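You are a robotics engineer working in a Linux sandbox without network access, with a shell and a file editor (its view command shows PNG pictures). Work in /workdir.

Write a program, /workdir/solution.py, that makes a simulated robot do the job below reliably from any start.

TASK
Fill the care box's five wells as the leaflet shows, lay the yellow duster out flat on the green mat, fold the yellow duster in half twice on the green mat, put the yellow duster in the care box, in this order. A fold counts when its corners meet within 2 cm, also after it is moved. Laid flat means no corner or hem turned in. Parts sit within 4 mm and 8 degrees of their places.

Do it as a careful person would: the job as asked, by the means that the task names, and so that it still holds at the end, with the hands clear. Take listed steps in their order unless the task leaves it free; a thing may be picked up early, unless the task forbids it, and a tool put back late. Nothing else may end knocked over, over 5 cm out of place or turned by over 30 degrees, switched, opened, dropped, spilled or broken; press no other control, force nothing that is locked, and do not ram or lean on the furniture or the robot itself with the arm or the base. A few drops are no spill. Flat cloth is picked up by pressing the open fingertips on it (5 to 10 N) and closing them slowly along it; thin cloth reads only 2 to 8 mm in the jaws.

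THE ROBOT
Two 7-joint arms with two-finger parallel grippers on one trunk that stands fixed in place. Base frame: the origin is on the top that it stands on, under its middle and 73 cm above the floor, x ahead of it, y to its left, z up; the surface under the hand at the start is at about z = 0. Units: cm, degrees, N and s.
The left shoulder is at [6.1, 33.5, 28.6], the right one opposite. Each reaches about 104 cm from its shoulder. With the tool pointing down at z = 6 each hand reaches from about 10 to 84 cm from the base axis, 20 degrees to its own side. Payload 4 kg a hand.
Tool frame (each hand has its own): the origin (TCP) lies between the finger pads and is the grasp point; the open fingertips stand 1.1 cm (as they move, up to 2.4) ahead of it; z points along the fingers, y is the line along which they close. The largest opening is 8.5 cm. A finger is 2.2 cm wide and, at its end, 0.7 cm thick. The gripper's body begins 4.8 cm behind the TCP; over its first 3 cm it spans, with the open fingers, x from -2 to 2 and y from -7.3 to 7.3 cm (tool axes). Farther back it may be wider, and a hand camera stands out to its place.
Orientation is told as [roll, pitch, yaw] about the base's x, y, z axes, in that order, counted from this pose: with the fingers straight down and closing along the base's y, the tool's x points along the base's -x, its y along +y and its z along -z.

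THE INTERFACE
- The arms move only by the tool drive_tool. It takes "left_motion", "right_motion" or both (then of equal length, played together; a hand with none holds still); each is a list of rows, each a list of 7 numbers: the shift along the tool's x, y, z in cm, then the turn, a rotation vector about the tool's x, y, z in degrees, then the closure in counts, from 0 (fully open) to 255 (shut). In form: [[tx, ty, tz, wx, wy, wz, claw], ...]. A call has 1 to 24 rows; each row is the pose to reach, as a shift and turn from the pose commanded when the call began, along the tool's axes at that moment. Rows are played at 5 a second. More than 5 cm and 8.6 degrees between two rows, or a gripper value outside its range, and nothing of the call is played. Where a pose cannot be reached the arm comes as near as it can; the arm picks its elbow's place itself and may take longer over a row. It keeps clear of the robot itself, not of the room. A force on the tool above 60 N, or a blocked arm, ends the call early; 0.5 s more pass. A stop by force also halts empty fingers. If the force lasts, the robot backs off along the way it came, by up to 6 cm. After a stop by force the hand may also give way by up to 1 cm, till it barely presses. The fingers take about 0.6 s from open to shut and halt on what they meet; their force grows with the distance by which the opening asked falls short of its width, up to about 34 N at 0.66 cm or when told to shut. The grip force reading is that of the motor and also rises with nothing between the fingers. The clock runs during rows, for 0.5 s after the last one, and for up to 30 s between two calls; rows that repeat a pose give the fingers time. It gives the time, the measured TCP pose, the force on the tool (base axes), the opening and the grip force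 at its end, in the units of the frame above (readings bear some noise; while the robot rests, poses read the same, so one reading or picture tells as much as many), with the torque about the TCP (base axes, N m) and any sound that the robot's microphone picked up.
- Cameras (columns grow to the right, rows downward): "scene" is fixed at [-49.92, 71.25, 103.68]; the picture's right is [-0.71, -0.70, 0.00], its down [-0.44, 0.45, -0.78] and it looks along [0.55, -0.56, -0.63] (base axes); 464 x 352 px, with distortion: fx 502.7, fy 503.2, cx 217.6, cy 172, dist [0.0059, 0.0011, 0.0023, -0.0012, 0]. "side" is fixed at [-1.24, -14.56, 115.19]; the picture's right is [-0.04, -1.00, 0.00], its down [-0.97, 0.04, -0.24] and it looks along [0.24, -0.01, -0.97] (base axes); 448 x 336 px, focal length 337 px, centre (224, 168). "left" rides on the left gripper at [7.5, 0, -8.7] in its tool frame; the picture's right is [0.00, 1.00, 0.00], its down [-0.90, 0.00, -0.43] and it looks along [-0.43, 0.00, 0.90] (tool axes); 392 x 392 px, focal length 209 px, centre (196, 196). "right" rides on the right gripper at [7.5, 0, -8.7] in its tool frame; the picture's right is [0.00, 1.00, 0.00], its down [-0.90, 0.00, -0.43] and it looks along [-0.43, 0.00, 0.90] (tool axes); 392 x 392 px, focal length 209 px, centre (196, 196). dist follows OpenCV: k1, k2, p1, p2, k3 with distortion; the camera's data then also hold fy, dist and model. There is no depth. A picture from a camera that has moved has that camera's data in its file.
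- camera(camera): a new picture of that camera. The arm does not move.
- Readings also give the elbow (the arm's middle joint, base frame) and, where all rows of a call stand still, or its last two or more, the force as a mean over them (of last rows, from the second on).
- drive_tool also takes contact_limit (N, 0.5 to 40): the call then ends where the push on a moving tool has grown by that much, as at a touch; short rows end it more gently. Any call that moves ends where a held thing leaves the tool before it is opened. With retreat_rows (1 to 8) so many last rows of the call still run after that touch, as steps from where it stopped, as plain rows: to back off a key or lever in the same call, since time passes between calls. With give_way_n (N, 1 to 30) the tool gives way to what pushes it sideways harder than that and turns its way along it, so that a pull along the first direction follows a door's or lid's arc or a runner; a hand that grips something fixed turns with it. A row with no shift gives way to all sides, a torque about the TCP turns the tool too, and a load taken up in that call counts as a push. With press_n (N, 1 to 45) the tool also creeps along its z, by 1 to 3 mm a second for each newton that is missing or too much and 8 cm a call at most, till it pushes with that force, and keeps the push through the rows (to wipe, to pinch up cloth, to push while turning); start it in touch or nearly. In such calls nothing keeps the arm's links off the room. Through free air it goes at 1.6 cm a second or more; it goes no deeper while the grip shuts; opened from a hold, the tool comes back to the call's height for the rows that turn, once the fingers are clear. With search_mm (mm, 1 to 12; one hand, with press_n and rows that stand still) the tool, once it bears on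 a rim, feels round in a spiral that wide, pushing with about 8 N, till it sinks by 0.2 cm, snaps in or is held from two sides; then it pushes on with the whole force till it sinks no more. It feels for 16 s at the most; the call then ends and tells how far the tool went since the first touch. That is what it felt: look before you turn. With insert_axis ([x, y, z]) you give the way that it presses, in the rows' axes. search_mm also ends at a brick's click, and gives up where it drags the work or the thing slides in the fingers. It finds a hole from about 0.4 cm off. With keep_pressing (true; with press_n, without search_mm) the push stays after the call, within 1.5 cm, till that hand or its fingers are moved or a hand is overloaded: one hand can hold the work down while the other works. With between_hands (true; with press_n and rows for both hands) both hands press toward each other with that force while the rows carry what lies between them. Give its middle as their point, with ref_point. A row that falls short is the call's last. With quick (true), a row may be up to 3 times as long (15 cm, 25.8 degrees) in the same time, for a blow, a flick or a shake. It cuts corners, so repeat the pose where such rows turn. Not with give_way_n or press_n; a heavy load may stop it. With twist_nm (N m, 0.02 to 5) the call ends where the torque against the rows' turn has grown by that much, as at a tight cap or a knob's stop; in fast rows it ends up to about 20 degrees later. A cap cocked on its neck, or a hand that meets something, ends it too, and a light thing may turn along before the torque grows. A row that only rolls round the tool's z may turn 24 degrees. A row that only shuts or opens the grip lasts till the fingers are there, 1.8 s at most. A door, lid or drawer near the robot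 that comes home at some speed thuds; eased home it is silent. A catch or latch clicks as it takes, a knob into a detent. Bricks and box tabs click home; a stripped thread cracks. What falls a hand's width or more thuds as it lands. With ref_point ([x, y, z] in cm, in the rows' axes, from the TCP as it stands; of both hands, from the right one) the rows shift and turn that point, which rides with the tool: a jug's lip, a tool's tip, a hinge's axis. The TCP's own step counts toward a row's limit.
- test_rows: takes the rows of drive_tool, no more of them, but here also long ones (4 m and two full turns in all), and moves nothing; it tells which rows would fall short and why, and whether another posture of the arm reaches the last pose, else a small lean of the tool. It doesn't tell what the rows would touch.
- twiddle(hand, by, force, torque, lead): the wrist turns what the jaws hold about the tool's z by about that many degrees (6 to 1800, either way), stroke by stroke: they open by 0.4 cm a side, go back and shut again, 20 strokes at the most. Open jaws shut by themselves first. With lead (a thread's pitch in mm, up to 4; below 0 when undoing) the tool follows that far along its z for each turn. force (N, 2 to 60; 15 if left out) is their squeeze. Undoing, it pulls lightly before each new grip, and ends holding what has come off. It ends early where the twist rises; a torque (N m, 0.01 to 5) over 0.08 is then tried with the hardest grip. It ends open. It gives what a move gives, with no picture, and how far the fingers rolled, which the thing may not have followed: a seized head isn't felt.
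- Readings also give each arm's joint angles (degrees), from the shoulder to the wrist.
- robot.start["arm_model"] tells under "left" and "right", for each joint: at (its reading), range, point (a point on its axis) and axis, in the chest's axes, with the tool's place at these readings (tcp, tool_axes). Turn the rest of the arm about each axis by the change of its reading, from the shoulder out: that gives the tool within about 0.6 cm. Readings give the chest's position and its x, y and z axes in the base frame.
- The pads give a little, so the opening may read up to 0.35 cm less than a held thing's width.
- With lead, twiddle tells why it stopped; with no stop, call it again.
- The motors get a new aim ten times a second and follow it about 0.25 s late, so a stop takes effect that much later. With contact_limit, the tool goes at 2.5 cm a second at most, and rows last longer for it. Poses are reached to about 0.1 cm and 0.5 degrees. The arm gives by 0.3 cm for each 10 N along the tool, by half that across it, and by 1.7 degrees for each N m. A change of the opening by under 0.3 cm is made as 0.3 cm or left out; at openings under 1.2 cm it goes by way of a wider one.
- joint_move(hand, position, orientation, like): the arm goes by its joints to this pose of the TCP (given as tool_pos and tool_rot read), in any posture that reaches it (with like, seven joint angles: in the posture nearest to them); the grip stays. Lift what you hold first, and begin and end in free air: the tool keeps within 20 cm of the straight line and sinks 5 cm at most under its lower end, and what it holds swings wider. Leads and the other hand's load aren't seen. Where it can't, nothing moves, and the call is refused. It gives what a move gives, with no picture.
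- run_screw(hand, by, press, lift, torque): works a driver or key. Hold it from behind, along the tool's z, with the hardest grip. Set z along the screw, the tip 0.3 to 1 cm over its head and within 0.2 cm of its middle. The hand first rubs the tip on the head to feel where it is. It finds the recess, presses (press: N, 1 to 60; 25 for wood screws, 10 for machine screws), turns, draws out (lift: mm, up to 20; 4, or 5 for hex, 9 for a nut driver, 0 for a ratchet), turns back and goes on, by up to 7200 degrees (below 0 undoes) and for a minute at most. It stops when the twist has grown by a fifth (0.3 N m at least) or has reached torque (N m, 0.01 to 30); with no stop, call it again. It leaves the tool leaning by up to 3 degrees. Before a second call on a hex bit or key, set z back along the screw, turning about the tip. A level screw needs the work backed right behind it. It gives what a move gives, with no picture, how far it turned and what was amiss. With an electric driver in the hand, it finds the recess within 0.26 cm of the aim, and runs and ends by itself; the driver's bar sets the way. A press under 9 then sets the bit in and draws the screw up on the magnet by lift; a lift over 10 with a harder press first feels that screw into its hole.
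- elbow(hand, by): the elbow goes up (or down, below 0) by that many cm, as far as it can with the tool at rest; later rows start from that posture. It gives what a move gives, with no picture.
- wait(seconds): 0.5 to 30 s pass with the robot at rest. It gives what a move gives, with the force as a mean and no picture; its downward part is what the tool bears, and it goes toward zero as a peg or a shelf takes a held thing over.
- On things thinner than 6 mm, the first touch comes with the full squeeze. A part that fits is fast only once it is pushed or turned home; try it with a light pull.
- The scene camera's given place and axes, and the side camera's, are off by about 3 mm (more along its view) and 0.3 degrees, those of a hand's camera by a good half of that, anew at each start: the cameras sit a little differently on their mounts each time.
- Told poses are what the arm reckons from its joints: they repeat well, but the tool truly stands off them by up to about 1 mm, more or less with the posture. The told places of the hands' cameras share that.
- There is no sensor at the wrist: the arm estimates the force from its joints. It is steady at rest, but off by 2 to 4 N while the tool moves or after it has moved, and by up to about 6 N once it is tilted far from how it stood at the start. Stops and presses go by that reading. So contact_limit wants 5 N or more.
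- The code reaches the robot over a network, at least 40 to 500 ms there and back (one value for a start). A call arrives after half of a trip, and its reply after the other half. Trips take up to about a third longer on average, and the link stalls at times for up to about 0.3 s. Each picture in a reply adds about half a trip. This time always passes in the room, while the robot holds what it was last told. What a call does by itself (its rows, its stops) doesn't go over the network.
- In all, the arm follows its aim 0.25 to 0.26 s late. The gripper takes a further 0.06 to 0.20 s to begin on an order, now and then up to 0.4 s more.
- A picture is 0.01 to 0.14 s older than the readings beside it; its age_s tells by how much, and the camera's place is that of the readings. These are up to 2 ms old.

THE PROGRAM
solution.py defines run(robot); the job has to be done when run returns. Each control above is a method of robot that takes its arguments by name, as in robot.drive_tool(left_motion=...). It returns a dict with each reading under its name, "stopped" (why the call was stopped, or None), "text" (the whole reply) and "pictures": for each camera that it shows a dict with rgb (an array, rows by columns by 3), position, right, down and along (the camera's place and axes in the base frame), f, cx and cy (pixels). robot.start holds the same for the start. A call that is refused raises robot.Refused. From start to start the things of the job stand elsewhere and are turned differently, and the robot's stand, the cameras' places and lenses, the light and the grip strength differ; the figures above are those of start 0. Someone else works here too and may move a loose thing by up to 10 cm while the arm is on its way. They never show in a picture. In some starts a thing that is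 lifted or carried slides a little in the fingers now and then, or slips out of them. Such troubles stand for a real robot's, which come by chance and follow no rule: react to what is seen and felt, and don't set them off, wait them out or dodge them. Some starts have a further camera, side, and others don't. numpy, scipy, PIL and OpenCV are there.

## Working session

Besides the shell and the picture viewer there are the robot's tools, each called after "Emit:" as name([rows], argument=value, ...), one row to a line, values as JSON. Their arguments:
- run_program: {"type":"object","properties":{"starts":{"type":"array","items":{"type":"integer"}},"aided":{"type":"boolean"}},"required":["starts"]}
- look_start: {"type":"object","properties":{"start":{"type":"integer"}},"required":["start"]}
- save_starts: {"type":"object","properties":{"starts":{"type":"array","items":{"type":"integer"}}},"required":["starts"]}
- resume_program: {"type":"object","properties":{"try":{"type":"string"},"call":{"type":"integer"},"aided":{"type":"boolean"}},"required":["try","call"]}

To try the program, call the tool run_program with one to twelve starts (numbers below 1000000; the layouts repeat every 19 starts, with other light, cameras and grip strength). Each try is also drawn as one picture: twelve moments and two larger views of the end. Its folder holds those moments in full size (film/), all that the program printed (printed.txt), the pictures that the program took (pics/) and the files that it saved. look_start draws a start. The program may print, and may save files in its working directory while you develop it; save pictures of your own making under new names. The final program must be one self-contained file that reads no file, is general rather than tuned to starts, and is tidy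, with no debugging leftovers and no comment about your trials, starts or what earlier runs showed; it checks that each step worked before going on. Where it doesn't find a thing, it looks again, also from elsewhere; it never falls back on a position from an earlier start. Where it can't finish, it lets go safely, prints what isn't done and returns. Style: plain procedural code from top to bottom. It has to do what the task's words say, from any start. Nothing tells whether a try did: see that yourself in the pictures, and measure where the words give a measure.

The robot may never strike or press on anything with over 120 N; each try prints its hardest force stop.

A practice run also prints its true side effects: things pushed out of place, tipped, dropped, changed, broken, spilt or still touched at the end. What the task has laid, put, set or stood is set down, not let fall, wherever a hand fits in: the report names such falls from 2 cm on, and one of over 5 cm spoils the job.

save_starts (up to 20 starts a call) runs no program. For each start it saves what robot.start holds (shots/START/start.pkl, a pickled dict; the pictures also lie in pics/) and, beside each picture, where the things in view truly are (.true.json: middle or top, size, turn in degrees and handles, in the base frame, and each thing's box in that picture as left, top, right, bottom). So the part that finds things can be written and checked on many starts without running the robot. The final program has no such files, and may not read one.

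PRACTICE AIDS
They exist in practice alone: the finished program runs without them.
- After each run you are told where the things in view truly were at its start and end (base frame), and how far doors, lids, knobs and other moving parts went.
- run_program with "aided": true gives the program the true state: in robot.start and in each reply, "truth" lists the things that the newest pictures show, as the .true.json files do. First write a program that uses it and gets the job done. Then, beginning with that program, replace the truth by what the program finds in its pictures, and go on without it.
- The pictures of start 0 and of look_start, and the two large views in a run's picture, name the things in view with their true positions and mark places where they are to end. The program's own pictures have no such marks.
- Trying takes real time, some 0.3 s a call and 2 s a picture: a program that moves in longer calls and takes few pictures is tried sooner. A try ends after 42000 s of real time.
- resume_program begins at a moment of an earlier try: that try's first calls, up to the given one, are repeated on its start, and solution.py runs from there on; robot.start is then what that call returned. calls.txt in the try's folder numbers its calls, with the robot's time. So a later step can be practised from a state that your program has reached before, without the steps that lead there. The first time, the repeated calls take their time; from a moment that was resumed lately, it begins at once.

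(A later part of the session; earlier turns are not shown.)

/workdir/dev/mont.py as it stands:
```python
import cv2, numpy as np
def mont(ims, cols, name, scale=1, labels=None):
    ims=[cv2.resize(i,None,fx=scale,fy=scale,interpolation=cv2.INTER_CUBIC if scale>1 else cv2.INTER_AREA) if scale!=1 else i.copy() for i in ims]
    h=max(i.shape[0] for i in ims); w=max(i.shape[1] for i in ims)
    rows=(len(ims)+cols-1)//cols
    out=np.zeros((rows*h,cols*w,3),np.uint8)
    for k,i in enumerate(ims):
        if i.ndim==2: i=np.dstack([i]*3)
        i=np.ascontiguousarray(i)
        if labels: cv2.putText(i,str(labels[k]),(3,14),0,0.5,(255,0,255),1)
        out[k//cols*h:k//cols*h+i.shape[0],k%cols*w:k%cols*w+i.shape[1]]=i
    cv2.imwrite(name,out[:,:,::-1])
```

```bash
cd /workdir; for d in runs/046_*; do echo "== $d"; grep -E "RESULT|VAR|IRON|FAILED|DONE|GAPS|SHORT" $d/log.txt | cut -c1-190; done
```

```text
== runs/046_start69
[ 72.1| 222|42] SHORT [30.98  0.39  6.35] stopped in row 15 (left hand): the force on the tool changed by as much as was asked; the commanded pose now lies on the row's lin
[108.7| 339|62] SHORT [30.78  4.57  7.61] stopped in row 15 (right hand): the force on the tool changed by as much as was asked; the commanded pose now lies on the row's li
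[143.6| 453|82] SHORT [30.97 -4.94  6.7 ] stopped in row 15 (left hand): the force on the tool changed by as much as was asked; the commanded pose now lies on the row's lin
[170.0| 535|99] SHORT [30.85 -9.14  6.42] stopped in row 14 (left hand): the force on the tool changed by as much as was asked; the commanded pose now lies on the row's lin
[204.4| 644|119] SHORT [ 30.82 -12.78   7.78] stopped in row 15 (right hand): the force on the tool changed by as much as was asked; the commanded pose now lies on the row's li
[270.0|1172|149] SHORT [63.81 45.78 33.96] stopped in row 12 (left hand): the force on the tool changed by as much as was asked; the commanded pose now lies on the row's lin
[307.0|1435|164] SHORT [63.38 44.32 32.67] stopped in row 4 (left hand): the force on the tool changed by as much as was asked; the commanded pose now lies on the row's line
[343.9|1701|179] SHORT [16.91 45.13 32.76] stopped in row 6 (left hand): the force on the tool changed by as much as was asked; the commanded pose now lies on the row's line
[542.9|2629|288] RESULT flat
[542.9|2629|288] VAR {'inset': 0.9, 'tilt': -6} A
[569.4|2789|301] RESULT fold1 [0.4, 0.8, 31.0, 31.2, 31.6, 31.8]
[596.6|2972|314] GAPS [0.49, 0.49]
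[602.9|3047|317] GAPS [0.49, 0.49]
[616.5|3098|326] RESULT fold2 [0.4, 1.2, 1.6, 2.5, 3.5, 3.8]
[635.8|3228|340] RESULT trailA [0.4, 1.1, 1.3, 1.6, 2.1, 2.2]
[657.2|3402|353] RESULT trailB [0.9, 1.0, 1.8, 2.3, 2.6, 2.7]
[675.0|3535|365] RESULT stow [0.4, 1.2, 1.5, 2.9, 3.1, 3.2]
[675.0|3535|365] DONE
== runs/046_start70
[ 67.3| 194|33] SHORT [ 26.16 -14.31   6.53] stopped in row 14 (left hand): the force on the tool changed by as much as was asked; the commanded pose now lies on the row's lin
[105.1| 310|53] SHORT [25.78 -9.52  7.38] stopped in row 15 (right hand): the force on the tool changed by as much as was asked; the commanded pose now lies on the row's li
[127.2| 384|68] SHORT [ 25.91 -19.56   6.55] stopped in row 15 (right hand): the force on the tool changed by as much as was asked; the commanded pose now lies on the row's li
[172.7| 530|99] SHORT [ 26.18 -23.63   6.68] stopped in row 14 (left hand): the force on the tool changed by as much as was asked; the commanded pose now lies on the row's lin
[206.1| 636|119] SHORT [ 25.96 -27.49   9.92] stopped in row 7 (right hand): the force on the tool changed by as much as was asked; the commanded pose now lies on the row's lin
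[213.2| 662|124] SHORT [ 25.85 -27.68   9.85] stopped in row 7 (right hand): the force on the tool changed by as much as was asked; the commanded pose now lies on the row's lin
[218.8| 685|128] SHORT [ 25.89 -27.33   9.93] stopped in row 6 (right hand): the force on the tool changed by as much as was asked; the commanded pose now lies on the row's lin
[224.5| 706|132] SHORT [ 25.85 -27.54   9.9 ] stopped in row 7 (right hand): the force on the tool changed by as much as was asked; the commanded pose now lies on the row's lin
[231.5| 732|137] SHORT [ 26.03 -27.48   9.91] stopped in row 6 (right hand): the force on the tool changed by as much as was asked; the commanded pose now lies on the row's lin
[237.2| 756|141] SHORT [ 26.04 -27.56   9.92] stopped in row 6 (right hand): the force on the tool changed by as much as was asked; the commanded pose now lies on the row's lin
[244.1| 782|146] SHORT [ 25.79 -27.42   9.91] stopped in row 6 (right hand): the force on the tool changed by as much as was asked; the commanded pose now lies on the row's lin
[251.2| 811|151] SHORT [ 25.84 -27.81   9.7 ] stopped in row 7 (right hand): the force on the tool changed by as much as was asked; the commanded pose now lies on the row's lin
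[258.1| 841|156] SHORT [ 25.86 -27.13   9.92] stopped in row 7 (right hand): the force on the tool changed by as much as was asked; the commanded pose now lies on the row's lin
[266.8| 872|163] SHORT [ 25.81 -27.43   9.91] stopped in row 5 (right hand): the force on the tool changed by as much as was asked; the commanded pose now lies on the row's lin
[273.6| 897|168] SHORT [ 25.82 -27.58   9.92] stopped in row 6 (right hand): the force on the tool changed by as much as was asked; the commanded pose now lies on the row's lin
[279.3| 919|172] SHORT [ 25.75 -27.29   9.92] stopped in row 6 (right hand): the force on the tool changed by as much as was asked; the commanded pose now lies on the row's lin
[283.4| 933|175] SHORT [ 25.7  -27.5    9.89] stopped in row 5 (right hand): the force on the tool changed by as much as was asked; the commanded pose now lies on the row's lin
[290.1| 954|180] SHORT [ 25.9  -27.29   9.93] stopped in row 6 (right hand): the force on the tool changed by as much as was asked; the commanded pose now lies on the row's lin
[295.6| 971|184] SHORT [ 25.93 -27.52   9.89] stopped in row 6 (right hand): the force on the tool changed by as much as was asked; the commanded pose now lies on the row's lin
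[299.7| 985|187] SHORT [ 25.66 -27.33   9.91] stopped in row 5 (right hand): the force on the tool changed by as much as was asked; the commanded pose now lies on the row's lin
[306.0|1008|190] SHORT [ 25.8 -27.8   7.7] stopped in row 15 (right hand): the force on the tool changed by as much as was asked; the commanded pose now lies on the row's li
[372.9|1365|222] SHORT [61.08 23.76 35.86] stopped in row 3 (left hand): the force on the tool changed by as much as was asked; the commanded pose now lies on the row's line
[374.3|1375|223] SHORT [61.02 24.04 35.83] stopped in row 3 (left hand): the force on the tool changed by as much as was asked; the commanded pose now lies on the row's line
[375.7|1386|224] SHORT [61.09 24.3  35.92] stopped in row 3 (left hand): the force on the tool changed by as much as was asked; the commanded pose now lies on the row's line
[413.3|1673|239] SHORT [57.89 30.12 32.65] stopped in row 6 (left hand): the force on the tool changed by as much as was asked; the commanded pose now lies on the row's line
[555.9|2382|314] SHORT [57.77 32.13 32.55] stopped in row 6 (left hand): the force on the tool changed by as much as was asked; the commanded pose now lies on the row's line
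[557.6|2398|315] SHORT [57.74 33.01 32.52] stopped in row 5 (left hand): the force on the tool changed by as much as was asked; the commanded pose now lies on the row's line
[559.0|2410|316] SHORT [57.73 33.35 32.56] stopped in row 3 (left hand): the force on the tool changed by as much as was asked; the commanded pose now lies on the row's line
[695.6|3052|386] SHORT [57.92 30.51 32.63] stopped in row 6 (left hand): the force on the tool changed by as much as was asked; the commanded pose now lies on the row's line
[697.2|3066|387] SHORT [57.93 31.11 32.7 ] stopped in row 4 (left hand): the force on the tool changed by as much as was asked; the commanded pose now lies on the row's line
[823.7|3633|447] SHORT [58.09 28.82 32.88] stopped in row 5 (left hand): the force on the tool changed by as much as was asked; the commanded pose now lies on the row's line
[891.0|3929|480] RESULT flat
[891.0|3929|480] VAR {'inset': 0.9, 'tilt': -6} C
[918.3|4095|493] RESULT fold1 [0.4, 1.0, 31.3, 31.3, 31.6, 31.6]
[946.7|4349|506] GAPS [0.56, 0.59]
[954.1|4458|509] GAPS [0.56, 0.36]
[967.1|4519|516] RESULT fold2 [0.5, 1.5, 1.5, 1.9, 2.0, 2.5]
[983.0|4638|526] RESULT trailC [0.4, 1.3, 1.5, 1.7, 2.1, 2.5]
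[996.5|4735|536] RESULT trailB [0.3, 1.3, 1.5, 2.1, 3.1, 3.3]
[1012.8|4833|549] RESULT stow [0.4, 1.3, 1.6, 2.0, 3.0, 3.4]
[1012.8|4833|549] DONE
== runs/046_start71
[ 55.0| 162|31] SHORT [30.75  0.45  6.28] stopped in row 15 (right hand): the force on the tool changed by as much as was asked; the commanded pose now lies on the row's li
[ 82.9| 250|50] SHORT [30.68  5.43  7.46] stopped in row 14 (right hand): the force on the tool changed by as much as was asked; the commanded pose now lies on the row's li
[119.4| 356|72] SHORT [30.8  -4.81  6.4 ] stopped in row 14 (left hand): the force on the tool changed by as much as was asked; the commanded pose now lies on the row's lin
[149.8| 451|92] SHORT [30.89 -9.14  6.62] stopped in row 15 (right hand): the force on the tool changed by as much as was asked; the commanded pose now lies on the row's li
[184.3| 547|112] SHORT [ 30.78 -13.23   7.7 ] stopped in row 14 (left hand): the force on the tool changed by as much as was asked; the commanded pose now lies on the row's lin
[255.4|1025|146] SHORT [16.26 45.7  32.96] stopped in row 8 (left hand): the force on the tool changed by as much as was asked; the commanded pose now lies on the row's line
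[292.4|1253|161] SHORT [62.83 46.13 32.49] stopped in row 5 (left hand): the force on the tool changed by as much as was asked; the commanded pose now lies on the row's line
[382.8|1626|214] SHORT [53.28 42.6   7.7 ] stopped in row 4 (left hand): the held thing left the tool; the commanded pose is now the measured one
[382.8|1626|214] IRON 1 [55.8 44.6  1. ] [57.5, 45.7, 0.9]
[429.0|1813|244] RESULT flat
[429.0|1813|244] VAR {'inset': 0.9, 'tilt': -6} C
[458.9|2041|257] RESULT fold1 [0.6, 0.9, 31.4, 31.6, 31.7, 31.9]
[485.2|2225|270] GAPS [0.45, 0.45]
[491.3|2307|273] GAPS [0.45, 0.45]
[504.0|2354|282] RESULT fold2 [0.3, 1.0, 1.1, 1.2, 1.4, 1.5]
[522.3|2484|296] RESULT trailC [0.3, 1.0, 1.2, 1.3, 1.4, 1.6]
[542.3|2647|309] RESULT trailB [0.4, 0.9, 1.1, 1.2, 1.4, 1.4]
[557.2|2762|321] RESULT stow [0.4, 0.5, 0.8, 0.9, 1.1, 1.3]
[557.2|2762|321] DONE
== runs/046_start72
[ 64.2| 196|32] SHORT [31.03 -9.39  6.3 ] stopped in row 15 (right hand): the force on the tool changed by as much as was asked; the commanded pose now lies on the row's li
[ 95.3| 294|50] SHORT [30.72 -4.58  7.41] stopped in row 15 (right hand): the force on the tool changed by as much as was asked; the commanded pose now lies on the row's li
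[133.3| 413|71] SHORT [ 31.09 -15.14   6.5 ] stopped in row 15 (left hand): the force on the tool changed by as much as was asked; the commanded pose now lies on the row's lin
[169.9| 520|92] SHORT [ 31.14 -19.6    6.59] stopped in row 14 (right hand): the force on the tool changed by as much as was asked; the commanded pose now lies on the row's li
[207.3| 637|112] SHORT [ 30.85 -22.99   7.86] stopped in row 14 (left hand): the force on the tool changed by as much as was asked; the commanded pose now lies on the row's lin
[305.8|1392|152] SHORT [14.52 31.32 34.14] stopped in row 3 (left hand): the force on the tool changed by as much as was asked; the commanded pose now lies on the row's line
[307.3|1411|153] SHORT [14.53 31.8  34.23] stopped in row 3 (left hand): the force on the tool changed by as much as was asked; the commanded pose now lies on the row's line
[308.7|1427|154] SHORT [14.55 32.24 34.13] stopped in row 3 (left hand): the force on the tool changed by as much as was asked; the commanded pose now lies on the row's line
[351.2|1736|169] SHORT [14.97 31.05 34.99] stopped in row 4 (left hand): the force on the tool changed by as much as was asked; the commanded pose now lies on the row's line
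[352.5|1751|170] SHORT [14.92 31.44 35.04] stopped in row 3 (left hand): the force on the tool changed by as much as was asked; the commanded pose now lies on the row's line
[353.9|1766|171] SHORT [14.93 31.82 35.  ] stopped in row 3 (left hand): the force on the tool changed by as much as was asked; the commanded pose now lies on the row's line
[393.5|2090|186] SHORT [16.02 38.45 32.48] stopped in row 7 (left hand): the force on the tool changed by as much as was asked; the commanded pose now lies on the row's line
[440.4|2323|209] RESULT flat
[440.4|2323|209] VAR {'inset': 0.9, 'tilt': -6} C
[473.0|2541|222] RESULT fold1 [0.8, 0.9, 31.4, 31.6, 31.7, 31.9]
[501.3|2751|235] GAPS [0.61, 0.47]
[507.4|2824|238] GAPS [0.61, 0.44]
[519.7|2872|245] RESULT fold2 [0.9, 1.0, 1.1, 1.1, 1.4, 1.4]
[538.4|2989|257] RESULT trailC [0.8, 0.9, 1.1, 1.2, 1.4, 1.4]
[562.6|3167|270] RESULT trailB [1.0, 1.1, 1.2, 1.7, 2.1, 2.7]
[581.3|3305|282] RESULT stow [0.6, 0.7, 0.7, 1.3, 1.4, 1.7]
[581.3|3305|282] DONE
== runs/046_start73
[ 90.6| 268|55] SHORT [30.58 -9.37  6.52] stopped in row 15 (left hand): the force on the tool changed by as much as was asked; the commanded pose now lies on the row's lin
[124.8| 381|75] SHORT [30.84 -4.48  7.34] stopped in row 15 (right hand): the force on the tool changed by as much as was asked; the commanded pose now lies on the row's li
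[150.3| 465|92] SHORT [ 31.03 -15.09   6.73] stopped in row 14 (right hand): the force on the tool changed by as much as was asked; the commanded pose now lies on the row's li
[179.4| 551|111] SHORT [ 30.92 -19.08   6.52] stopped in row 14 (right hand): the force on the tool changed by as much as was asked; the commanded pose now lies on the row's li
[212.3| 656|131] SHORT [ 30.96 -22.92   7.72] stopped in row 14 (left hand): the force on the tool changed by as much as was asked; the commanded pose now lies on the row's lin
[288.0|1222|165] SHORT [68.38 30.79 37.23] stopped in row 9 (left hand): the force on the tool changed by as much as was asked; the commanded pose now lies on the row's line
[326.0|1505|180] SHORT [63.81 33.3  33.37] stopped in row 4 (left hand): the force on the tool changed by as much as was asked; the commanded pose now lies on the row's line
[327.3|1526|181] SHORT [63.77 33.72 33.31] stopped in row 4 (left hand): the force on the tool changed by as much as was asked; the commanded pose now lies on the row's line
[328.7|1544|182] SHORT [63.76 34.23 33.35] stopped in row 4 (left hand): the force on the tool changed by as much as was asked; the commanded pose now lies on the row's line
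[367.8|1848|197] SHORT [17.1  37.51 32.61] stopped in row 5 (left hand): the force on the tool changed by as much as was asked; the commanded pose now lies on the row's line
[396.5|2040|210] SHORT [27.49 37.05  3.68] [28.71  8.88  3.38] stopped in row 4 (left hand): the held thing left the tool; the commanded pose is now the measured one
[488.8|2770|244] SHORT [62.72 34.1  32.66] stopped in row 4 (left hand): the force on the tool changed by as much as was asked; the commanded pose now lies on the row's line
[490.2|2784|245] SHORT [62.64 34.47 32.72] stopped in row 4 (left hand): the force on the tool changed by as much as was asked; the commanded pose now lies on the row's line
[491.7|2799|246] SHORT [62.63 34.83 32.73] stopped in row 4 (left hand): the force on the tool changed by as much as was asked; the commanded pose now lies on the row's line
[556.2|3066|281] SHORT [25.25 38.09  6.78] stopped in row 3 (left hand): the held thing left the tool; the commanded pose is now the measured one
[556.2|3066|281] IRON 3 [22.9 40.1  1.9] [21.1, 41.7, 2.0]
< truncated lines 123-147 >
... fold2 [0.4, 1.4, 1.9, 1.9, 2.4, 2.7]
[469.7|2514|265] RESULT trailB [0.7, 0.7, 1.2, 2.5, 2.7, 3.4]
[485.2|2639|277] RESULT stow [0.5, 0.6, 1.0, 2.4, 2.7, 2.9]
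[485.2|2639|277] DONE
== runs/046_start75
[ 57.6| 164|30] SHORT [ 26.04 -14.2    6.45] stopped in row 15 (right hand): the force on the tool changed by as much as was asked; the commanded pose now lies on the row's li
[ 87.4| 258|49] SHORT [25.88 -9.35  7.33] stopped in row 14 (right hand): the force on the tool changed by as much as was asked; the commanded pose now lies on the row's li
[116.3| 354|67] SHORT [ 25.95 -19.49   6.58] stopped in row 15 (right hand): the force on the tool changed by as much as was asked; the commanded pose now lies on the row's li
[144.8| 446|86] SHORT [ 26.39 -24.79   6.6 ] stopped in row 15 (right hand): the force on the tool changed by as much as was asked; the commanded pose now lies on the row's li
[171.8| 531|105] SHORT [ 25.93 -27.61   7.81] stopped in row 14 (right hand): the force on the tool changed by as much as was asked; the commanded pose now lies on the row's li
[230.9| 991|135] SHORT [15.37 30.38 33.48] stopped in row 9 (left hand): the force on the tool changed by as much as was asked; the commanded pose now lies on the row's line
[280.0|1372|154] SHORT [58.39 29.67 33.19] stopped in row 7 (left hand): the force on the tool changed by as much as was asked; the commanded pose now lies on the row's line
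[365.7|1854|197] SHORT [53.62 34.43 13.34] [26.2  -6.34 13.68] stops so far: 1, the hardest at 60 N stopped in row 20 (right hand): the force on the tool passed its limit at 60 N (the readin
[418.5|2071|228] RESULT flat
[418.5|2071|228] VAR {'inset': 0.9, 'tilt': -6} B
[451.1|2279|241] RESULT fold1 [0.5, 0.7, 31.0, 31.2, 31.2, 31.4]
[519.3|2908|266] GAPS [0.36, 0.33]
[535.8|2959|278] RESULT fold2 [0.4, 0.7, 19.6, 19.9, 20.0, 20.2]
[535.8|2959|278] DONE
== runs/046_start76
[ 91.4| 266|35] SHORT [ 31.61 -24.13   6.55] stopped in row 15 (left hand): the force on the tool changed by as much as was asked; the commanded pose now lies on the row's lin
[127.7| 386|52] SHORT [ 30.9  -18.96   7.57] stopped in row 15 (left hand): the force on the tool changed by as much as was asked; the commanded pose now lies on the row's lin
[174.8| 526|75] SHORT [ 31.13 -29.84   6.7 ] stopped in row 15 (right hand): the force on the tool changed by as much as was asked; the commanded pose now lies on the row's li
[217.8| 666|96] SHORT [ 31.08 -33.4    6.59] stopped in row 15 (left hand): the force on the tool changed by as much as was asked; the commanded pose now lies on the row's lin
[271.2| 848|120] SHORT [ 31.04 -38.59   7.76] stopped in row 14 (right hand): the force on the tool changed by as much as was asked; the commanded pose now lies on the row's li
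[354.6|1462|150] SHORT [62.56 22.94 32.64] stopped in row 10 (left hand): the force on the tool changed by as much as was asked; the commanded pose now lies on the row's lin
[398.2|1824|166] SHORT [14.53 19.27 35.02] stopped in row 10 (left hand): the force on the tool changed by as much as was asked; the commanded pose now lies on the row's lin
[443.6|2168|181] SHORT [62.77 22.65 32.53] stopped in row 5 (left hand): the force on the tool changed by as much as was asked; the commanded pose now lies on the row's line
[490.6|2494|196] SHORT [16.77 22.04 32.47] stopped in row 5 (left hand): the force on the tool changed by as much as was asked; the commanded pose now lies on the row's line
[738.4|3632|290] SHORT [63.07 19.41 33.13] stopped in row 5 (left hand): the force on the tool changed by as much as was asked; the commanded pose now lies on the row's line
[836.7|4199|327] RESULT flat
[836.7|4199|327] VAR {'inset': 1.6, 'tilt': -12} C
[869.4|4414|340] RESULT fold1 [0.5, 0.6, 31.2, 31.4, 31.7, 31.9]
[909.0|4775|353] GAPS [0.49, 0.43]
[916.4|4882|356] GAPS [0.49, 0.43]
[932.5|4958|363] RESULT fold2 [0.3, 0.8, 0.9, 1.1, 1.1, 1.2]
[953.9|5132|375] RESULT trailC [0.3, 0.7, 0.7, 1.2, 1.3, 1.3]
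[981.5|5389|388] RESULT trailB [0.7, 0.8, 1.0, 2.5, 2.5, 3.1]
[1004.5|5592|400] RESULT stow [0.5, 0.9, 1.2, 1.4, 1.5, 2.1]
[1004.5|5592|400] DONE
== runs/046_start77
[ 51.9| 142|24] SHORT [ 15.4  -17.62  11.5 ] stopped in row 5 (left hand): the held thing left the tool; the commanded pose is now the measured one
[ 92.2| 264|51] SHORT [ 31.33 -18.8    6.47] stopped in row 15 (left hand): the force on the tool changed by as much as was asked; the commanded pose now lies on the row's lin
[128.6| 396|69] SHORT [ 30.69 -13.62   7.59] stopped in row 15 (left hand): the force on the tool changed by as much as was asked; the commanded pose now lies on the row's lin
[166.3| 516|89] SHORT [ 30.83 -24.81   6.66] stopped in row 15 (right hand): the force on the tool changed by as much as was asked; the commanded pose now lies on the row's li
[190.3| 592|106] SHORT [ 31.01 -29.42   8.1 ] stopped in row 10 (right hand): the force on the tool changed by as much as was asked; the commanded pose now lies on the row's li
[197.7| 629|111] SHORT [ 30.96 -29.28   8.14] stopped in row 10 (right hand): the force on the tool changed by as much as was asked; the commanded pose now lies on the row's li
[205.2| 664|116] SHORT [ 31.13 -29.63   8.14] stopped in row 10 (right hand): the force on the tool changed by as much as was asked; the commanded pose now lies on the row's li
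[212.6| 699|121] SHORT [ 31.06 -29.28   8.13] stopped in row 9 (right hand): the force on the tool changed by as much as was asked; the commanded pose now lies on the row's lin
[218.7| 728|125] SHORT [ 30.96 -29.54   8.13] stopped in row 10 (right hand): the force on the tool changed by as much as was asked; the commanded pose now lies on the row's li
[226.1| 763|130] SHORT [ 30.8  -29.4    8.11] stopped in row 10 (right hand): the force on the tool changed by as much as was asked; the commanded pose now lies on the row's li
[233.6| 799|135] SHORT [ 31.15 -29.42   8.13] stopped in row 10 (right hand): the force on the tool changed by as much as was asked; the commanded pose now lies on the row's li
[241.1| 839|140] SHORT [ 30.87 -29.14   8.17] stopped in row 10 (right hand): the force on the tool changed by as much as was asked; the commanded pose now lies on the row's li
[247.3| 868|144] SHORT [ 31.2  -29.81   8.16] stopped in row 10 (right hand): the force on the tool changed by as much as was asked; the commanded pose now lies on the row's li
[257.1| 908|152] SHORT [ 30.3  -28.76   8.86] stopped in row 5 (right hand): the force on the tool changed by as much as was asked; the commanded pose now lies on the row's lin
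[263.8| 931|157] SHORT [ 30.42 -28.78   8.82] stopped in row 6 (right hand): the force on the tool changed by as much as was asked; the commanded pose now lies on the row's lin
[270.4| 951|162] SHORT [ 30.56 -28.97   8.83] stopped in row 6 (right hand): the force on the tool changed by as much as was asked; the commanded pose now lies on the row's lin
[275.8| 969|166] SHORT [ 30.54 -28.75   8.82] stopped in row 6 (right hand): the force on the tool changed by as much as was asked; the commanded pose now lies on the row's lin
[279.8| 983|169] SHORT [ 30.38 -28.97   8.83] stopped in row 6 (right hand): the force on the tool changed by as much as was asked; the commanded pose now lies on the row's lin
[285.2|1003|173] SHORT [ 30.33 -28.85   8.8 ] stopped in row 6 (right hand): the force on the tool changed by as much as was asked; the commanded pose now lies on the row's lin
[291.8|1023|178] SHORT [ 30.56 -28.88   8.82] stopped in row 6 (right hand): the force on the tool changed by as much as was asked; the commanded pose now lies on the row's lin
[295.9|1035|181] SHORT [ 30.27 -28.59   8.83] stopped in row 6 (right hand): the force on the tool changed by as much as was asked; the commanded pose now lies on the row's lin
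[300.0|1049|184] SHORT [ 30.63 -29.09   8.82] stopped in row 6 (right hand): the force on the tool changed by as much as was asked; the commanded pose now lies on the row's lin
[310.6|1089|191] SHORT [ 30.93 -29.55   6.61] stopped in row 15 (right hand): the force on the tool changed by as much as was asked; the commanded pose now lies on the row's li
[344.6|1176|211] SHORT [ 31.04 -33.02   7.83] stopped in row 15 (left hand): the force on the tool changed by as much as was asked; the commanded pose now lies on the row's lin
[418.0|1582|243] SHORT [16.21 26.88 32.63] stopped in row 6 (left hand): the force on the tool changed by as much as was asked; the commanded pose now lies on the row's line
[502.2|2098|280] RESULT flat
[502.2|2098|280] VAR {'inset': 1.6, 'tilt': -12} B
[528.4|2264|293] RESULT fold1 [0.6, 0.8, 31.2, 31.4, 31.9, 32.1]
[559.4|2506|306] GAPS [0.37, 0.88]
[564.1|2556|309] GAPS [0.37, 0.71]
[569.9|2630|312] GAPS [0.37, 0.54]
[582.4|2681|319] RESULT fold2 [0.8, 1.0, 1.5, 1.9, 1.9, 2.3]
[595.3|2759|329] RESULT trailB [0.9, 1.3, 1.5, 1.8, 2.6, 2.6]
[612.7|2854|342] RESULT stow [0.9, 1.3, 1.5, 1.8, 2.5, 2.6]
[612.7|2854|342] DONE
== runs/046_start78
[ 50.4| 154|30] SHORT [30.85 -9.49  6.32] stopped in row 14 (right hand): the force on the tool changed by as much as was asked; the commanded pose now lies on the row's li
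[ 83.1| 258|49] SHORT [30.6  -3.78  7.64] stopped in row 15 (left hand): the force on the tool changed by as much as was asked; the commanded pose now lies on the row's lin
[116.5| 371|70] SHORT [ 30.78 -14.87   6.4 ] stopped in row 14 (right hand): the force on the tool changed by as much as was asked; the commanded pose now lies on the row's li
[140.9| 449|87] SHORT [ 30.93 -19.05   6.54] stopped in row 15 (right hand): the force on the tool changed by as much as was asked; the commanded pose now lies on the row's li
[168.2| 534|106] SHORT [ 30.95 -22.81   7.78] stopped in row 14 (right hand): the force on the tool changed by as much as was asked; the commanded pose now lies on the row's li
[240.1|1171|136] SHORT [16.42 35.96 33.62] stopped in row 11 (left hand): the force on the tool changed by as much as was asked; the commanded pose now lies on the row's lin
[324.6|1634|183] SHORT [51.98  5.76  6.75] stopped in row 4 (right hand): the held thing left the tool; the commanded pose is now the measured one
[324.6|1634|183] IRON 2 [54.2  3.2  1. ] [56.4, 0.9, 2.0]
[367.8|1789|209] RESULT flat
[367.8|1789|209] VAR {'inset': 0.9, 'tilt': -6} C
[393.1|1959|222] RESULT fold1 [0.8, 1.1, 31.3, 31.5, 31.6, 31.8]
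[460.8|2645|247] GAPS [0.32, 0.32]
[472.1|2692|254] RESULT fold2 [0.2, 0.2, 16.5, 16.6, 16.6, 16.7]
[484.2|2758|264] RESULT trailC [0.2, 0.2, 16.0, 16.1, 16.1, 16.2]
[495.9|2819|274] RESULT trailB [0.3, 1.8, 16.1, 16.2, 16.2, 16.3]
[515.1|2900|292] RESULT stow [0.3, 0.8, 16.0, 16.1, 16.7, 16.8]
[515.1|2900|292] DONE
== runs/046_start79
[ 63.1| 196|33] SHORT [31.   -9.32  6.46] stopped in row 15 (right hand): the force on the tool changed by as much as was asked; the commanded pose now lies on the row's li
[101.2| 320|54] SHORT [31.23 -4.71  7.64] stopped in row 15 (left hand): the force on the tool changed by as much as was asked; the commanded pose now lies on the row's lin
[137.7| 438|76] SHORT [ 31.12 -15.07   6.54] stopped in row 14 (right hand): the force on the tool changed by as much as was asked; the commanded pose now lies on the row's li
[174.9| 546|99] SHORT [ 31.22 -18.88   6.6 ] stopped in row 14 (left hand): the force on the tool changed by as much as was asked; the commanded pose now lies on the row's lin
[201.2| 642|119] SHORT [ 31.07 -22.9    9.8 ] stopped in row 7 (left hand): the force on the tool changed by as much as was asked; the commanded pose now lies on the row's line
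[208.2| 671|123] SHORT [ 31.08 -22.77   7.77] stopped in row 15 (left hand): the force on the tool changed by as much as was asked; the commanded pose now lies on the row's lin
[275.2|1210|155] SHORT [66.44 29.31 36.74] stopped in row 5 (left hand): the force on the tool changed by as much as was asked; the commanded pose now lies on the row's line
[276.5|1219|156] SHORT [66.55 31.29 36.7 ] stopped in row 4 (right hand): the held thing left the tool; the commanded pose is now the measured one
[314.1|1494|171] SHORT [63.62 34.65 32.63] stopped in row 4 (left hand): the force on the tool changed by as much as was asked; the commanded pose now lies on the row's line
[315.8|1519|172] SHORT [63.63 35.78 32.51] stopped in row 5 (left hand): the force on the tool changed by as much as was asked; the commanded pose now lies on the row's line
[409.7|2081|219] IRON 3 [55.3  6.2  1.2] [57.0, 5.0, 1.1]
[416.3|2098|224] RESULT flat
[416.3|2098|224] VAR {'inset': 1.6, 'tilt': -12} B
[447.6|2315|237] RESULT fold1 [0.7, 0.9, 30.7, 31.2, 31.4, 31.9]
[496.7|2759|254] GAPS [0.53, 1.15]
[500.9|2810|257] GAPS [0.53, 1.2]
[505.4|2867|260] GAPS [0.53, 0.43]
[511.3|2946|263] GAPS [0.53, 0.41]
[535.7|3014|278] RESULT fold2 [0.6, 1.6, 2.1, 2.1, 2.1, 2.5]
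[548.6|3098|288] RESULT trailB [0.7, 1.6, 1.9, 2.1, 2.1, 2.6]
[568.3|3209|306] RESULT stow [0.9, 1.5, 1.9, 2.1, 2.4, 2.8]
[568.3|3209|306] DONE
== runs/046_start80
[ 54.0| 166|32] SHORT [31.16  0.7   6.59] stopped in row 14 (right hand): the force on the tool changed by as much as was asked; the commanded pose now lies on the row's li
[ 81.3| 263|51] SHORT [30.73  5.51  7.39] stopped in row 15 (right hand): the force on the tool changed by as much as was asked; the commanded pose now lies on the row's li
[115.0| 370|72] SHORT [30.9  -4.85  6.44] stopped in row 15 (left hand): the force on the tool changed by as much as was asked; the commanded pose now lies on the row's lin
[147.1| 469|91] SHORT [31.09 -9.57  6.61] stopped in row 14 (right hand): the force on the tool changed by as much as was asked; the commanded pose now lies on the row's li
[181.2| 576|112] SHORT [ 30.88 -12.5    7.78] stopped in row 15 (left hand): the force on the tool changed by as much as was asked; the commanded pose now lies on the row's lin
[294.4|1406|158] SHORT [64.64 42.67 34.02] stopped in row 6 (left hand): the force on the tool changed by as much as was asked; the commanded pose now lies on the row's line
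[296.2|1421|159] SHORT [64.56 43.94 33.99] stopped in row 6 (left hand): the force on the tool changed by as much as was asked; the commanded pose now lies on the row's line
[407.7|2038|216] SHORT [54.25 22.68  6.98] stopped in row 4 (right hand): the held thing left the tool; the commanded pose is now the measured one
[407.7|2038|216] IRON 3 [56.4 20.5  1. ] [57.7, 19.0, 0.9]
[461.1|2246|246] RESULT flat
[461.1|2246|246] VAR {'inset': 1.6, 'tilt': -12} A
[492.7|2466|259] RESULT fold1 [0.7, 0.8, 31.1, 31.4, 31.6, 31.9]
[550.4|2964|276] GAPS [0.48, 0.64]
[556.5|3038|279] GAPS [0.48, 0.6]
[572.5|3095|293] RESULT fold2 [0.9, 1.0, 1.1, 1.1, 1.2, 1.8]
[589.7|3221|307] RESULT trailA [1.0, 1.0, 1.1, 1.1, 1.1, 1.7]
[608.3|3374|320] RESULT trailB [0.5, 1.0, 1.0, 1.1, 1.4, 1.7]
[623.4|3485|332] RESULT stow [0.3, 0.8, 0.9, 1.1, 1.3, 1.5]
[623.4|3485|332] DONE
```

```bash
cd /workdir; mkdir -p bak/s_046; cp s/*.py bak/s_046/; for d in runs/046_*; do echo "== $d"; grep -E "RESULT|VAR|IRON|FAILED|GAPS" $d/log.txt | sed -E 's/^\[[^]]*\] //; s/RESULT //; s/\[[0-9., ]*, ([0-9.]+)\]$/\1/' | tr '\n' ';' | cut -c1-420; echo; done; cat dev/t36.py dev/t31.py dev/t39.py
```

```text
== runs/046_start69
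flat;VAR {'inset': 0.9, 'tilt': -6} A;fold1 31.8;GAPS 0.49;GAPS 0.49;fold2 3.8;trailA 2.2;trailB 2.7;stow 3.2;

== runs/046_start70
flat;VAR {'inset': 0.9, 'tilt': -6} C;fold1 31.6;GAPS 0.59;GAPS 0.36;fold2 2.5;trailC 2.5;trailB 3.3;stow 3.4;

== runs/046_start71
IRON 1 [55.8 44.6  1. ] 0.9;flat;VAR {'inset': 0.9, 'tilt': -6} C;fold1 31.9;GAPS 0.45;GAPS 0.45;fold2 1.5;trailC 1.6;trailB 1.4;stow 1.3;

== runs/046_start72
flat;VAR {'inset': 0.9, 'tilt': -6} C;fold1 31.9;GAPS 0.47;GAPS 0.44;fold2 1.4;trailC 1.4;trailB 2.7;stow 1.7;

== runs/046_start73
IRON 3 [22.9 40.1  1.9] 2.0;flat;VAR {'inset': 0.9, 'tilt': -6} A;fold1 32.1;GAPS 0.49;GAPS 0.46;fold2 2.5;trailA 2.4;trailB 3.3;stow 3.0;

== runs/046_start74
IRON 1 [57.3  2.9  1.1] 1.4;flat;VAR {'inset': 1.6, 'tilt': -12} B;fold1 32.2;GAPS 0.48;GAPS 0.43;fold2 2.7;trailB 3.4;stow 2.9;

== runs/046_start75
flat;VAR {'inset': 0.9, 'tilt': -6} B;fold1 31.4;GAPS 0.33;fold2 20.2;

== runs/046_start76
flat;VAR {'inset': 1.6, 'tilt': -12} C;fold1 31.9;GAPS 0.43;GAPS 0.43;fold2 1.2;trailC 1.3;trailB 3.1;stow 2.1;

== runs/046_start77
flat;VAR {'inset': 1.6, 'tilt': -12} B;fold1 32.1;GAPS 0.88;GAPS 0.71;GAPS 0.54;fold2 2.3;trailB 2.6;stow 2.6;

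== runs/046_start78
IRON 2 [54.2  3.2  1. ] 2.0;flat;VAR {'inset': 0.9, 'tilt': -6} C;fold1 31.8;GAPS 0.32;fold2 16.7;trailC 16.2;trailB 16.3;stow 16.8;

== runs/046_start79
IRON 3 [55.3  6.2  1.2] 1.1;flat;VAR {'inset': 1.6, 'tilt': -12} B;fold1 31.9;GAPS 1.15;GAPS 1.2;GAPS 0.43;GAPS 0.41;fold2 2.5;trailB 2.6;stow 2.8;

== runs/046_start80
IRON 3 [56.4 20.5  1. ] 0.9;flat;VAR {'inset': 1.6, 'tilt': -12} A;fold1 31.9;GAPS 0.64;GAPS 0.6;fold2 1.8;trailA 1.7;trailB 1.7;stow 1.5;

import sys,glob,re,ast,numpy as np
np.set_printoptions(precision=1,suppress=True,linewidth=200)
for d in sorted(glob.glob(sys.argv[1])):
    L=open(d+'/log.txt').read().split('\n'); on=False; last=None
    for l in L:
        m=re.search(r'\] (\w+) duster (\[\[.*\]\])',l)
        if 'RESULT fold1' in l: on=True; rows=[last]; continue
        if m:
            last=(m.group(1),np.array(ast.literal_eval(m.group(2))))
            if on:
                if last[0] in('op','smooth'):
                    on=False
                else: rows.append(last)
        if on and ('DONE' in l) or (not on and 'rows' in dir() and rows):
            if len(rows)>2:
                print('==',d[-2:],l[:20])
                for t,C in rows:
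                    if t in sys.argv[2].split(','): print('  %-7s'%t,' '.join('(%5.1f %5.1f %4.1f)'%tuple(c) for c in C))
            rows=[]; on=False
import sys,glob,pickle,cv2; sys.path.insert(0,'dev')
from mont import mont
fs=[f for d in sys.argv[1].split('+') for f in sorted(glob.glob('runs/'+d+'*/p[0-9]*.pkl')) if any(t in f.split('/')[-1] for t in sys.argv[2].split(','))]
x0,y0,x1,y1=map(int,sys.argv[5].split(','))
mont([cv2.resize(pickle.load(open(f,'rb'))['pic']['rgb'][y0:y1,x0:x1].copy(),None,fx=float(sys.argv[4]),fy=float(sys.argv[4]),interpolation=cv2.INTER_CUBIC) for f in fs],int(sys.argv[3]),'v/a.png',1,labels=[f.split('start')[1][:2]+' '+f.split('/')[-1][:-4] for f in fs])
import sys,glob,pickle,cv2; sys.path.insert(0,'dev')
from mont import mont
fs=[]
for spec in sys.argv[2].split('+'):
    n,r=spec.split(':'); a,b=map(int,r.split('-'))
    for k in range(a,b+1): fs+=glob.glob('runs/%s_start%s/p%02d_*.pkl'%(sys.argv[1],n,k))
x0,y0,x1,y1=map(int,sys.argv[5].split(','))
mont([cv2.resize(pickle.load(open(f,'rb'))['pic']['rgb'][y0:y1,x0:x1].copy(),None,fx=float(sys.argv[4]),fy=float(sys.argv[4]),interpolation=cv2.INTER_CUBIC) for f in fs],int(sys.argv[3]),'v/a.png',1,labels=[f.split('start')[1].split('/')[0]+' '+f.split('/')[-1][:-4] for f in fs])
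```

```bash
cd /workdir; python3 dev/t36.py 'runs/046_*' fold1,arch,hang,laid,fold2,trailA,trailC,trailB,stow 2>&1 | cut -c1-170 | head -130
```

```text
== 69 [675.0|3535|365] DON
  fold1   ( 37.0  14.8  0.3) ( 36.5  15.4  0.5) ( 36.4  46.6  1.4) ( 36.6  46.4  1.1)
  arch    ( 39.7  18.3  0.4) ( 39.5  19.0  0.6) ( 39.0  43.4  1.6) ( 39.1  43.3  1.3)
  hang    ( 35.4  54.3  4.0) ( 35.8  53.6  4.8) ( 34.4  58.3  5.6) ( 35.1  57.8  4.9)
  laid    ( 34.9  43.3  1.0) ( 35.7  41.1  0.3) ( 34.1  43.8  1.8) ( 34.2  43.8  1.3)
  fold2   ( 34.9  43.4  0.9) ( 35.7  41.1  0.3) ( 34.2  44.0  2.2) ( 34.4  44.0  1.8)
  trailA  ( 37.5  29.6  0.5) ( 37.3  28.5  0.3) ( 36.9  29.9  2.0) ( 37.2  30.0  1.7)
  trailB  ( 37.1  31.3  0.9) ( 37.0  30.5  0.5) ( 35.2  29.8  1.8) ( 37.1  31.7  1.8)
  stow    ( 36.5   3.4  1.7) ( 36.6   3.2  1.4) ( 34.8   1.1  3.0) ( 36.6   3.4  2.9)
== 70 [1012.8|4833|549] DO
  fold1   ( 35.0  31.1  1.2) ( 35.5  31.1  0.3) ( 35.6  -0.5  0.3) ( 35.3  -0.2  0.3)
  arch    ( 38.1  28.9  1.3) ( 38.3  29.2  0.3) ( 38.9   1.8  0.4) ( 38.8   2.3  0.5)
  hang    ( 27.8  41.9  5.8) ( 29.1  40.3  3.6) ( 29.1  40.2  3.0) ( 29.7  39.7  3.9)
  laid    ( 28.1  27.9  1.4) ( 29.4  29.6  0.3) ( 29.1  29.2  0.3) ( 29.0  27.7  0.3)
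  fold2   ( 28.1  28.0  1.5) ( 29.4  29.7  0.3) ( 29.1  29.3  0.3) ( 29.0  27.8  0.3)
  trailC  ( 27.2  27.2  1.4) ( 28.4  29.1  0.3) ( 28.2  28.7  0.3) ( 28.2  27.4  0.3)
  trailB  ( 26.7  26.4  1.0) ( 28.3  29.3  0.5) ( 28.1  29.1  0.4) ( 28.1  27.8  0.4)
  stow    ( 26.2  26.9  0.9) ( 27.9  29.8  0.4) ( 27.6  29.5  0.4) ( 27.7  28.2  0.4)
== 71 [557.2|2762|321] DON
  fold1   ( 36.4  46.7  0.3) ( 37.3  46.4  0.3) ( 36.9  14.8  0.3) ( 36.4  15.0  0.5)
  arch    ( 39.0  43.7  0.3) ( 39.4  43.7  0.3) ( 39.9  17.6  0.3) ( 39.5  18.0  0.5)
  hang    ( 34.2  56.8  5.1) ( 35.1  56.1  4.0) ( 34.6  55.0  3.4) ( 35.1  50.7  4.3)
  laid    ( 34.3  44.5  0.3) ( 35.5  45.2  0.4) ( 35.3  44.9  0.3) ( 35.0  43.7  0.3)
  fold2   ( 34.3  44.6  0.4) ( 35.5  45.3  0.4) ( 35.3  45.1  0.3) ( 35.0  43.9  0.3)
  trailC  ( 35.7  29.6  0.5) ( 37.0  30.2  0.4) ( 36.8  30.0  0.4) ( 36.3  28.8  0.3)
  trailB  ( 36.9  32.5  0.5) ( 38.3  32.8  0.3) ( 37.3  32.4  0.5) ( 37.6  31.6  0.3)
  stow    ( 37.2   4.7  1.3) ( 38.4   4.9  1.0) ( 37.6   4.5  1.1) ( 37.6   4.1  0.9)
== 72 [581.3|3305|282] DON
  fold1   ( 36.7  37.2  0.3) ( 36.8   5.5  0.3) ( 36.1   5.3  0.5) ( 36.2  36.9  1.0)
  arch    ( 39.7  34.9  0.3) ( 39.9   8.0  0.3) ( 39.5   7.9  0.5) ( 39.6  34.5  1.0)
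  hang    ( 34.0  44.1  3.1) ( 35.2  43.0  2.9) ( 34.6  42.7  3.0) ( 35.1  44.9  4.0)
  laid    ( 33.8  34.9  0.5) ( 35.3  34.8  0.6) ( 34.3  34.0  0.3) ( 34.6  34.1  1.1)
  fold2   ( 33.9  35.0  0.6) ( 35.3  34.9  0.6) ( 34.3  34.0  0.3) ( 34.6  34.3  1.1)
  trailC  ( 36.2  20.2  0.6) ( 37.6  20.0  0.6) ( 36.5  19.2  0.3) ( 36.6  19.7  1.1)
  trailB  ( 37.1  23.5  0.7) ( 37.7  22.7  0.5) ( 36.4  21.6  0.3) ( 38.0  23.6  1.3)
  stow    ( 35.9  -5.5  1.4) ( 36.5  -5.8  1.2) ( 35.4  -6.6  0.9) ( 36.4  -5.5  1.8)
== 73 [691.2|4028|367] DON
  fold1   ( 37.3   4.6  0.4) ( 37.5   4.8  0.3) ( 37.1  36.7  0.6) ( 37.2  35.7  2.4)
  arch    ( 39.8   8.5  0.6) ( 39.9   8.6  0.4) ( 39.5  33.8  0.7) ( 39.9  32.7  2.3)
  hang    ( 34.7  43.6  4.3) ( 35.4  44.4  3.8) ( 35.1  46.1  3.9) ( 35.9  48.3  5.9)
  laid    ( 34.5  33.0  0.3) ( 35.3  34.2  0.3) ( 34.5  34.3  0.6) ( 34.9  33.4  2.5)
  fold2   ( 34.5  33.1  0.3) ( 35.3  34.3  0.3) ( 34.6  34.4  0.7) ( 35.0  33.5  2.6)
  trailA  ( 36.8  19.0  0.3) ( 37.8  20.1  0.3) ( 37.1  20.3  0.7) ( 37.4  19.3  2.5)
  trailB  ( 37.3  21.9  0.8) ( 39.7  22.1  0.3) ( 38.4  23.7  1.8) ( 38.6  22.8  3.3)
  stow    ( 35.5  -6.4  1.0) ( 36.8  -5.7  0.9) ( 36.2  -5.3  2.0) ( 36.8  -6.5  3.7)
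== 74 [485.2|2639|277] DON
  fold1   ( 36.5  32.4  0.3) ( 36.7   0.6  0.3) ( 36.2   0.2  0.4) ( 36.2  31.3  0.4)
  arch    ( 39.2  29.7  0.3) ( 39.1   3.6  0.3) ( 38.6   3.3  0.4) ( 39.0  28.5  0.5)
  hang    ( 35.0  43.0  3.4) ( 35.6  41.5  3.2) ( 35.0  41.7  4.0) ( 34.6  43.0  6.1)
  laid    ( 34.6  30.3  0.3) ( 36.0  30.4  0.4) ( 34.3  28.4  0.3) ( 34.6  28.3  0.5)
  fold2   ( 34.6  30.3  0.4) ( 36.0  30.4  0.4) ( 34.2  28.4  0.3) ( 34.6  28.4  0.5)
  trailB  ( 37.1  18.3  0.7) ( 37.7  18.0  0.4) ( 35.5  16.4  0.4) ( 38.3  18.3  0.6)
  stow    ( 36.3 -10.0  1.2) ( 36.9 -10.1  1.0) ( 34.8 -11.8  1.0) ( 37.2 -10.3  1.4)
== 75 [535.8|2959|278] DON
  fold1   ( 34.8  -0.3  0.3) ( 34.9  30.7  0.7) ( 35.5  30.9  0.3) ( 35.3  -0.5  0.3)
  arch    ( 41.3   4.0  0.4) ( 43.3  26.2  0.7) ( 43.5  26.8  0.3) ( 41.5   3.8  0.3)
  fold2   ( 40.5   5.2  0.4) ( 42.3  24.7  0.8) ( 42.1  25.1  0.3) ( 40.8   4.9  0.3)
== 76 [1004.5|5592|400] DO
  fold1   ( 36.4  -9.5  0.4) ( 36.9  -9.7  0.3) ( 37.0  22.2  0.3) ( 37.2  21.7  0.5)
  arch    ( 39.0  -6.1  0.4) ( 39.3  -6.4  0.3) ( 39.3  19.2  0.3) ( 39.5  18.7  0.5)
  hang    ( 35.3  29.9  3.8) ( 35.3  30.5  3.7) ( 35.2  31.3  3.6) ( 35.2  31.9  4.9)
  laid    ( 34.2  18.0  0.4) ( 35.0  18.8  0.4) ( 34.2  19.1  0.5) ( 34.9  18.7  0.7)
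  fold2   ( 34.2  18.0  0.4) ( 35.0  18.8  0.4) ( 34.2  19.2  0.5) ( 34.9  18.8  0.7)
  trailC  ( 36.6   4.1  0.4) ( 37.6   4.9  0.4) ( 37.0   5.3  0.5) ( 37.5   4.9  0.7)
  trailB  ( 36.3   5.8  0.3) ( 37.9   7.7  0.3) ( 37.3   8.1  0.6) ( 38.3   8.2  0.5)
  stow    ( 35.9 -21.2  1.1) ( 37.0 -20.2  0.9) ( 36.6 -20.0  1.2) ( 37.8 -20.3  1.3)
== 77 [612.7|2854|342] DON
  fold1   ( 36.3  -5.5  0.3) ( 36.5  25.9  0.5) ( 36.7  26.6  0.3) ( 36.9  -5.3  0.3)
  arch    ( 39.3  -2.3  0.4) ( 39.2  23.1  0.7) ( 39.2  23.9  0.3) ( 39.6  -2.2  0.3)
  hang    ( 34.5  32.6  4.0) ( 33.6  35.1  6.2) ( 34.0  34.5  3.9) ( 35.4  33.1  3.7)
  laid    ( 34.3  22.9  0.3) ( 34.1  22.5  1.1) ( 34.4  24.4  0.4) ( 35.4  24.3  0.3)
  fold2   ( 34.3  22.9  0.4) ( 34.1  22.7  1.1) ( 34.4  24.4  0.4) ( 35.4  24.4  0.3)
  trailB  ( 35.1  23.7  0.4) ( 35.6  22.6  0.9) ( 35.5  25.1  0.4) ( 36.4  25.0  0.3)
  stow    ( 35.1  23.7  0.4) ( 35.5  22.6  0.9) ( 35.5  25.1  0.4) ( 36.4  25.0  0.3)
== 78 [515.1|2900|292] DON
  fold1   ( 36.3  36.3  0.5) ( 37.4  36.1  0.3) ( 37.4   4.8  0.3) ( 36.7   4.5  0.3)
  arch    ( 42.0  29.4  0.5) ( 42.0  29.3  0.3) ( 42.9  10.2  0.3) ( 42.7  10.2  0.3)
  fold2   ( 41.6  28.4  0.5) ( 41.7  28.3  0.3) ( 42.0  11.8  0.3) ( 41.9  11.7  0.4)
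  trailC  ( 41.6  28.4  0.5) ( 41.7  28.3  0.3) ( 42.0  12.2  0.3) ( 41.9  12.3  0.5)
  trailB  ( 41.6  28.4  0.6) ( 41.6  28.3  0.3) ( 41.9  12.2  0.3) ( 43.7  12.2  0.4)
  stow    ( 41.6  28.4  0.6) ( 41.6  28.3  0.3) ( 41.8  12.3  0.3) ( 42.1  11.6  0.4)
== 79 [568.3|3209|306] DON
  fold1   ( 36.3   3.9  0.3) ( 35.9  35.1  0.4) ( 36.4  35.8  0.3) ( 36.8   4.4  0.3)
  arch    ( 41.4   7.4  0.4) ( 40.8  32.5  0.4) ( 41.1  33.2  0.3) ( 41.5   7.7  0.3)
  hang    ( 37.5  43.8  3.2) ( 35.7  46.6  6.9) ( 36.1  46.6  3.7) ( 37.2  44.6  3.6)
  laid    ( 36.3  32.5  0.3) ( 36.0  32.4  0.9) ( 35.7  34.4  0.6) ( 37.4  34.3  0.4)
  fold2   ( 36.3  32.5  0.3) ( 35.9  32.4  0.8) ( 35.8  34.5  0.5) ( 37.4  34.3  0.4)
  trailB  ( 36.5  32.8  0.3) ( 36.2  32.5  0.9) ( 36.0  34.6  0.5) ( 37.6  34.6  0.4)
  stow    ( 36.4  32.6  0.3) ( 36.2  32.0  0.9) ( 36.0  34.4  0.6) ( 37.5  34.4  0.4)
== 80 [623.4|3485|332] DON
  fold1   ( 36.0  14.7  0.3) ( 36.2  46.1  0.9) ( 36.5  46.6  0.4) ( 36.6  15.0  0.3)
  arch    ( 40.9  18.0  0.4) ( 41.4  43.8  0.9) ( 41.3  44.4  0.5) ( 41.1  18.1  0.3)
  hang    ( 35.5  53.8  4.8) ( 35.6  58.7  7.3) ( 35.7  58.8  5.6) ( 36.2  57.1  5.2)
  laid    ( 35.0  41.8  0.4) ( 34.8  42.5  1.5) ( 34.5  43.4  1.0) ( 35.4  42.8  0.6)
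  fold2   ( 35.0  41.9  0.5) ( 34.8  42.7  1.3) ( 34.5  43.6  0.9) ( 35.4  42.9  0.6)
  trailA  ( 36.5  28.7  0.4) ( 36.4  29.3  1.3) ( 36.2  30.3  0.9) ( 37.0  29.6  0.6)
  trailB  ( 36.3  31.0  0.6) ( 37.4  31.9  1.5) ( 36.6  32.3  0.9) ( 36.8  31.9  0.7)
  stow    ( 35.7   2.9  1.1) ( 36.6   3.7  2.0) ( 36.0   4.1  1.5) ( 36.2   3.9  1.3)
```

```bash
cd /workdir; python3 dev/t31.py 046 _arch 4 1.25 40,40,352,300
```

```text
(no output)
```

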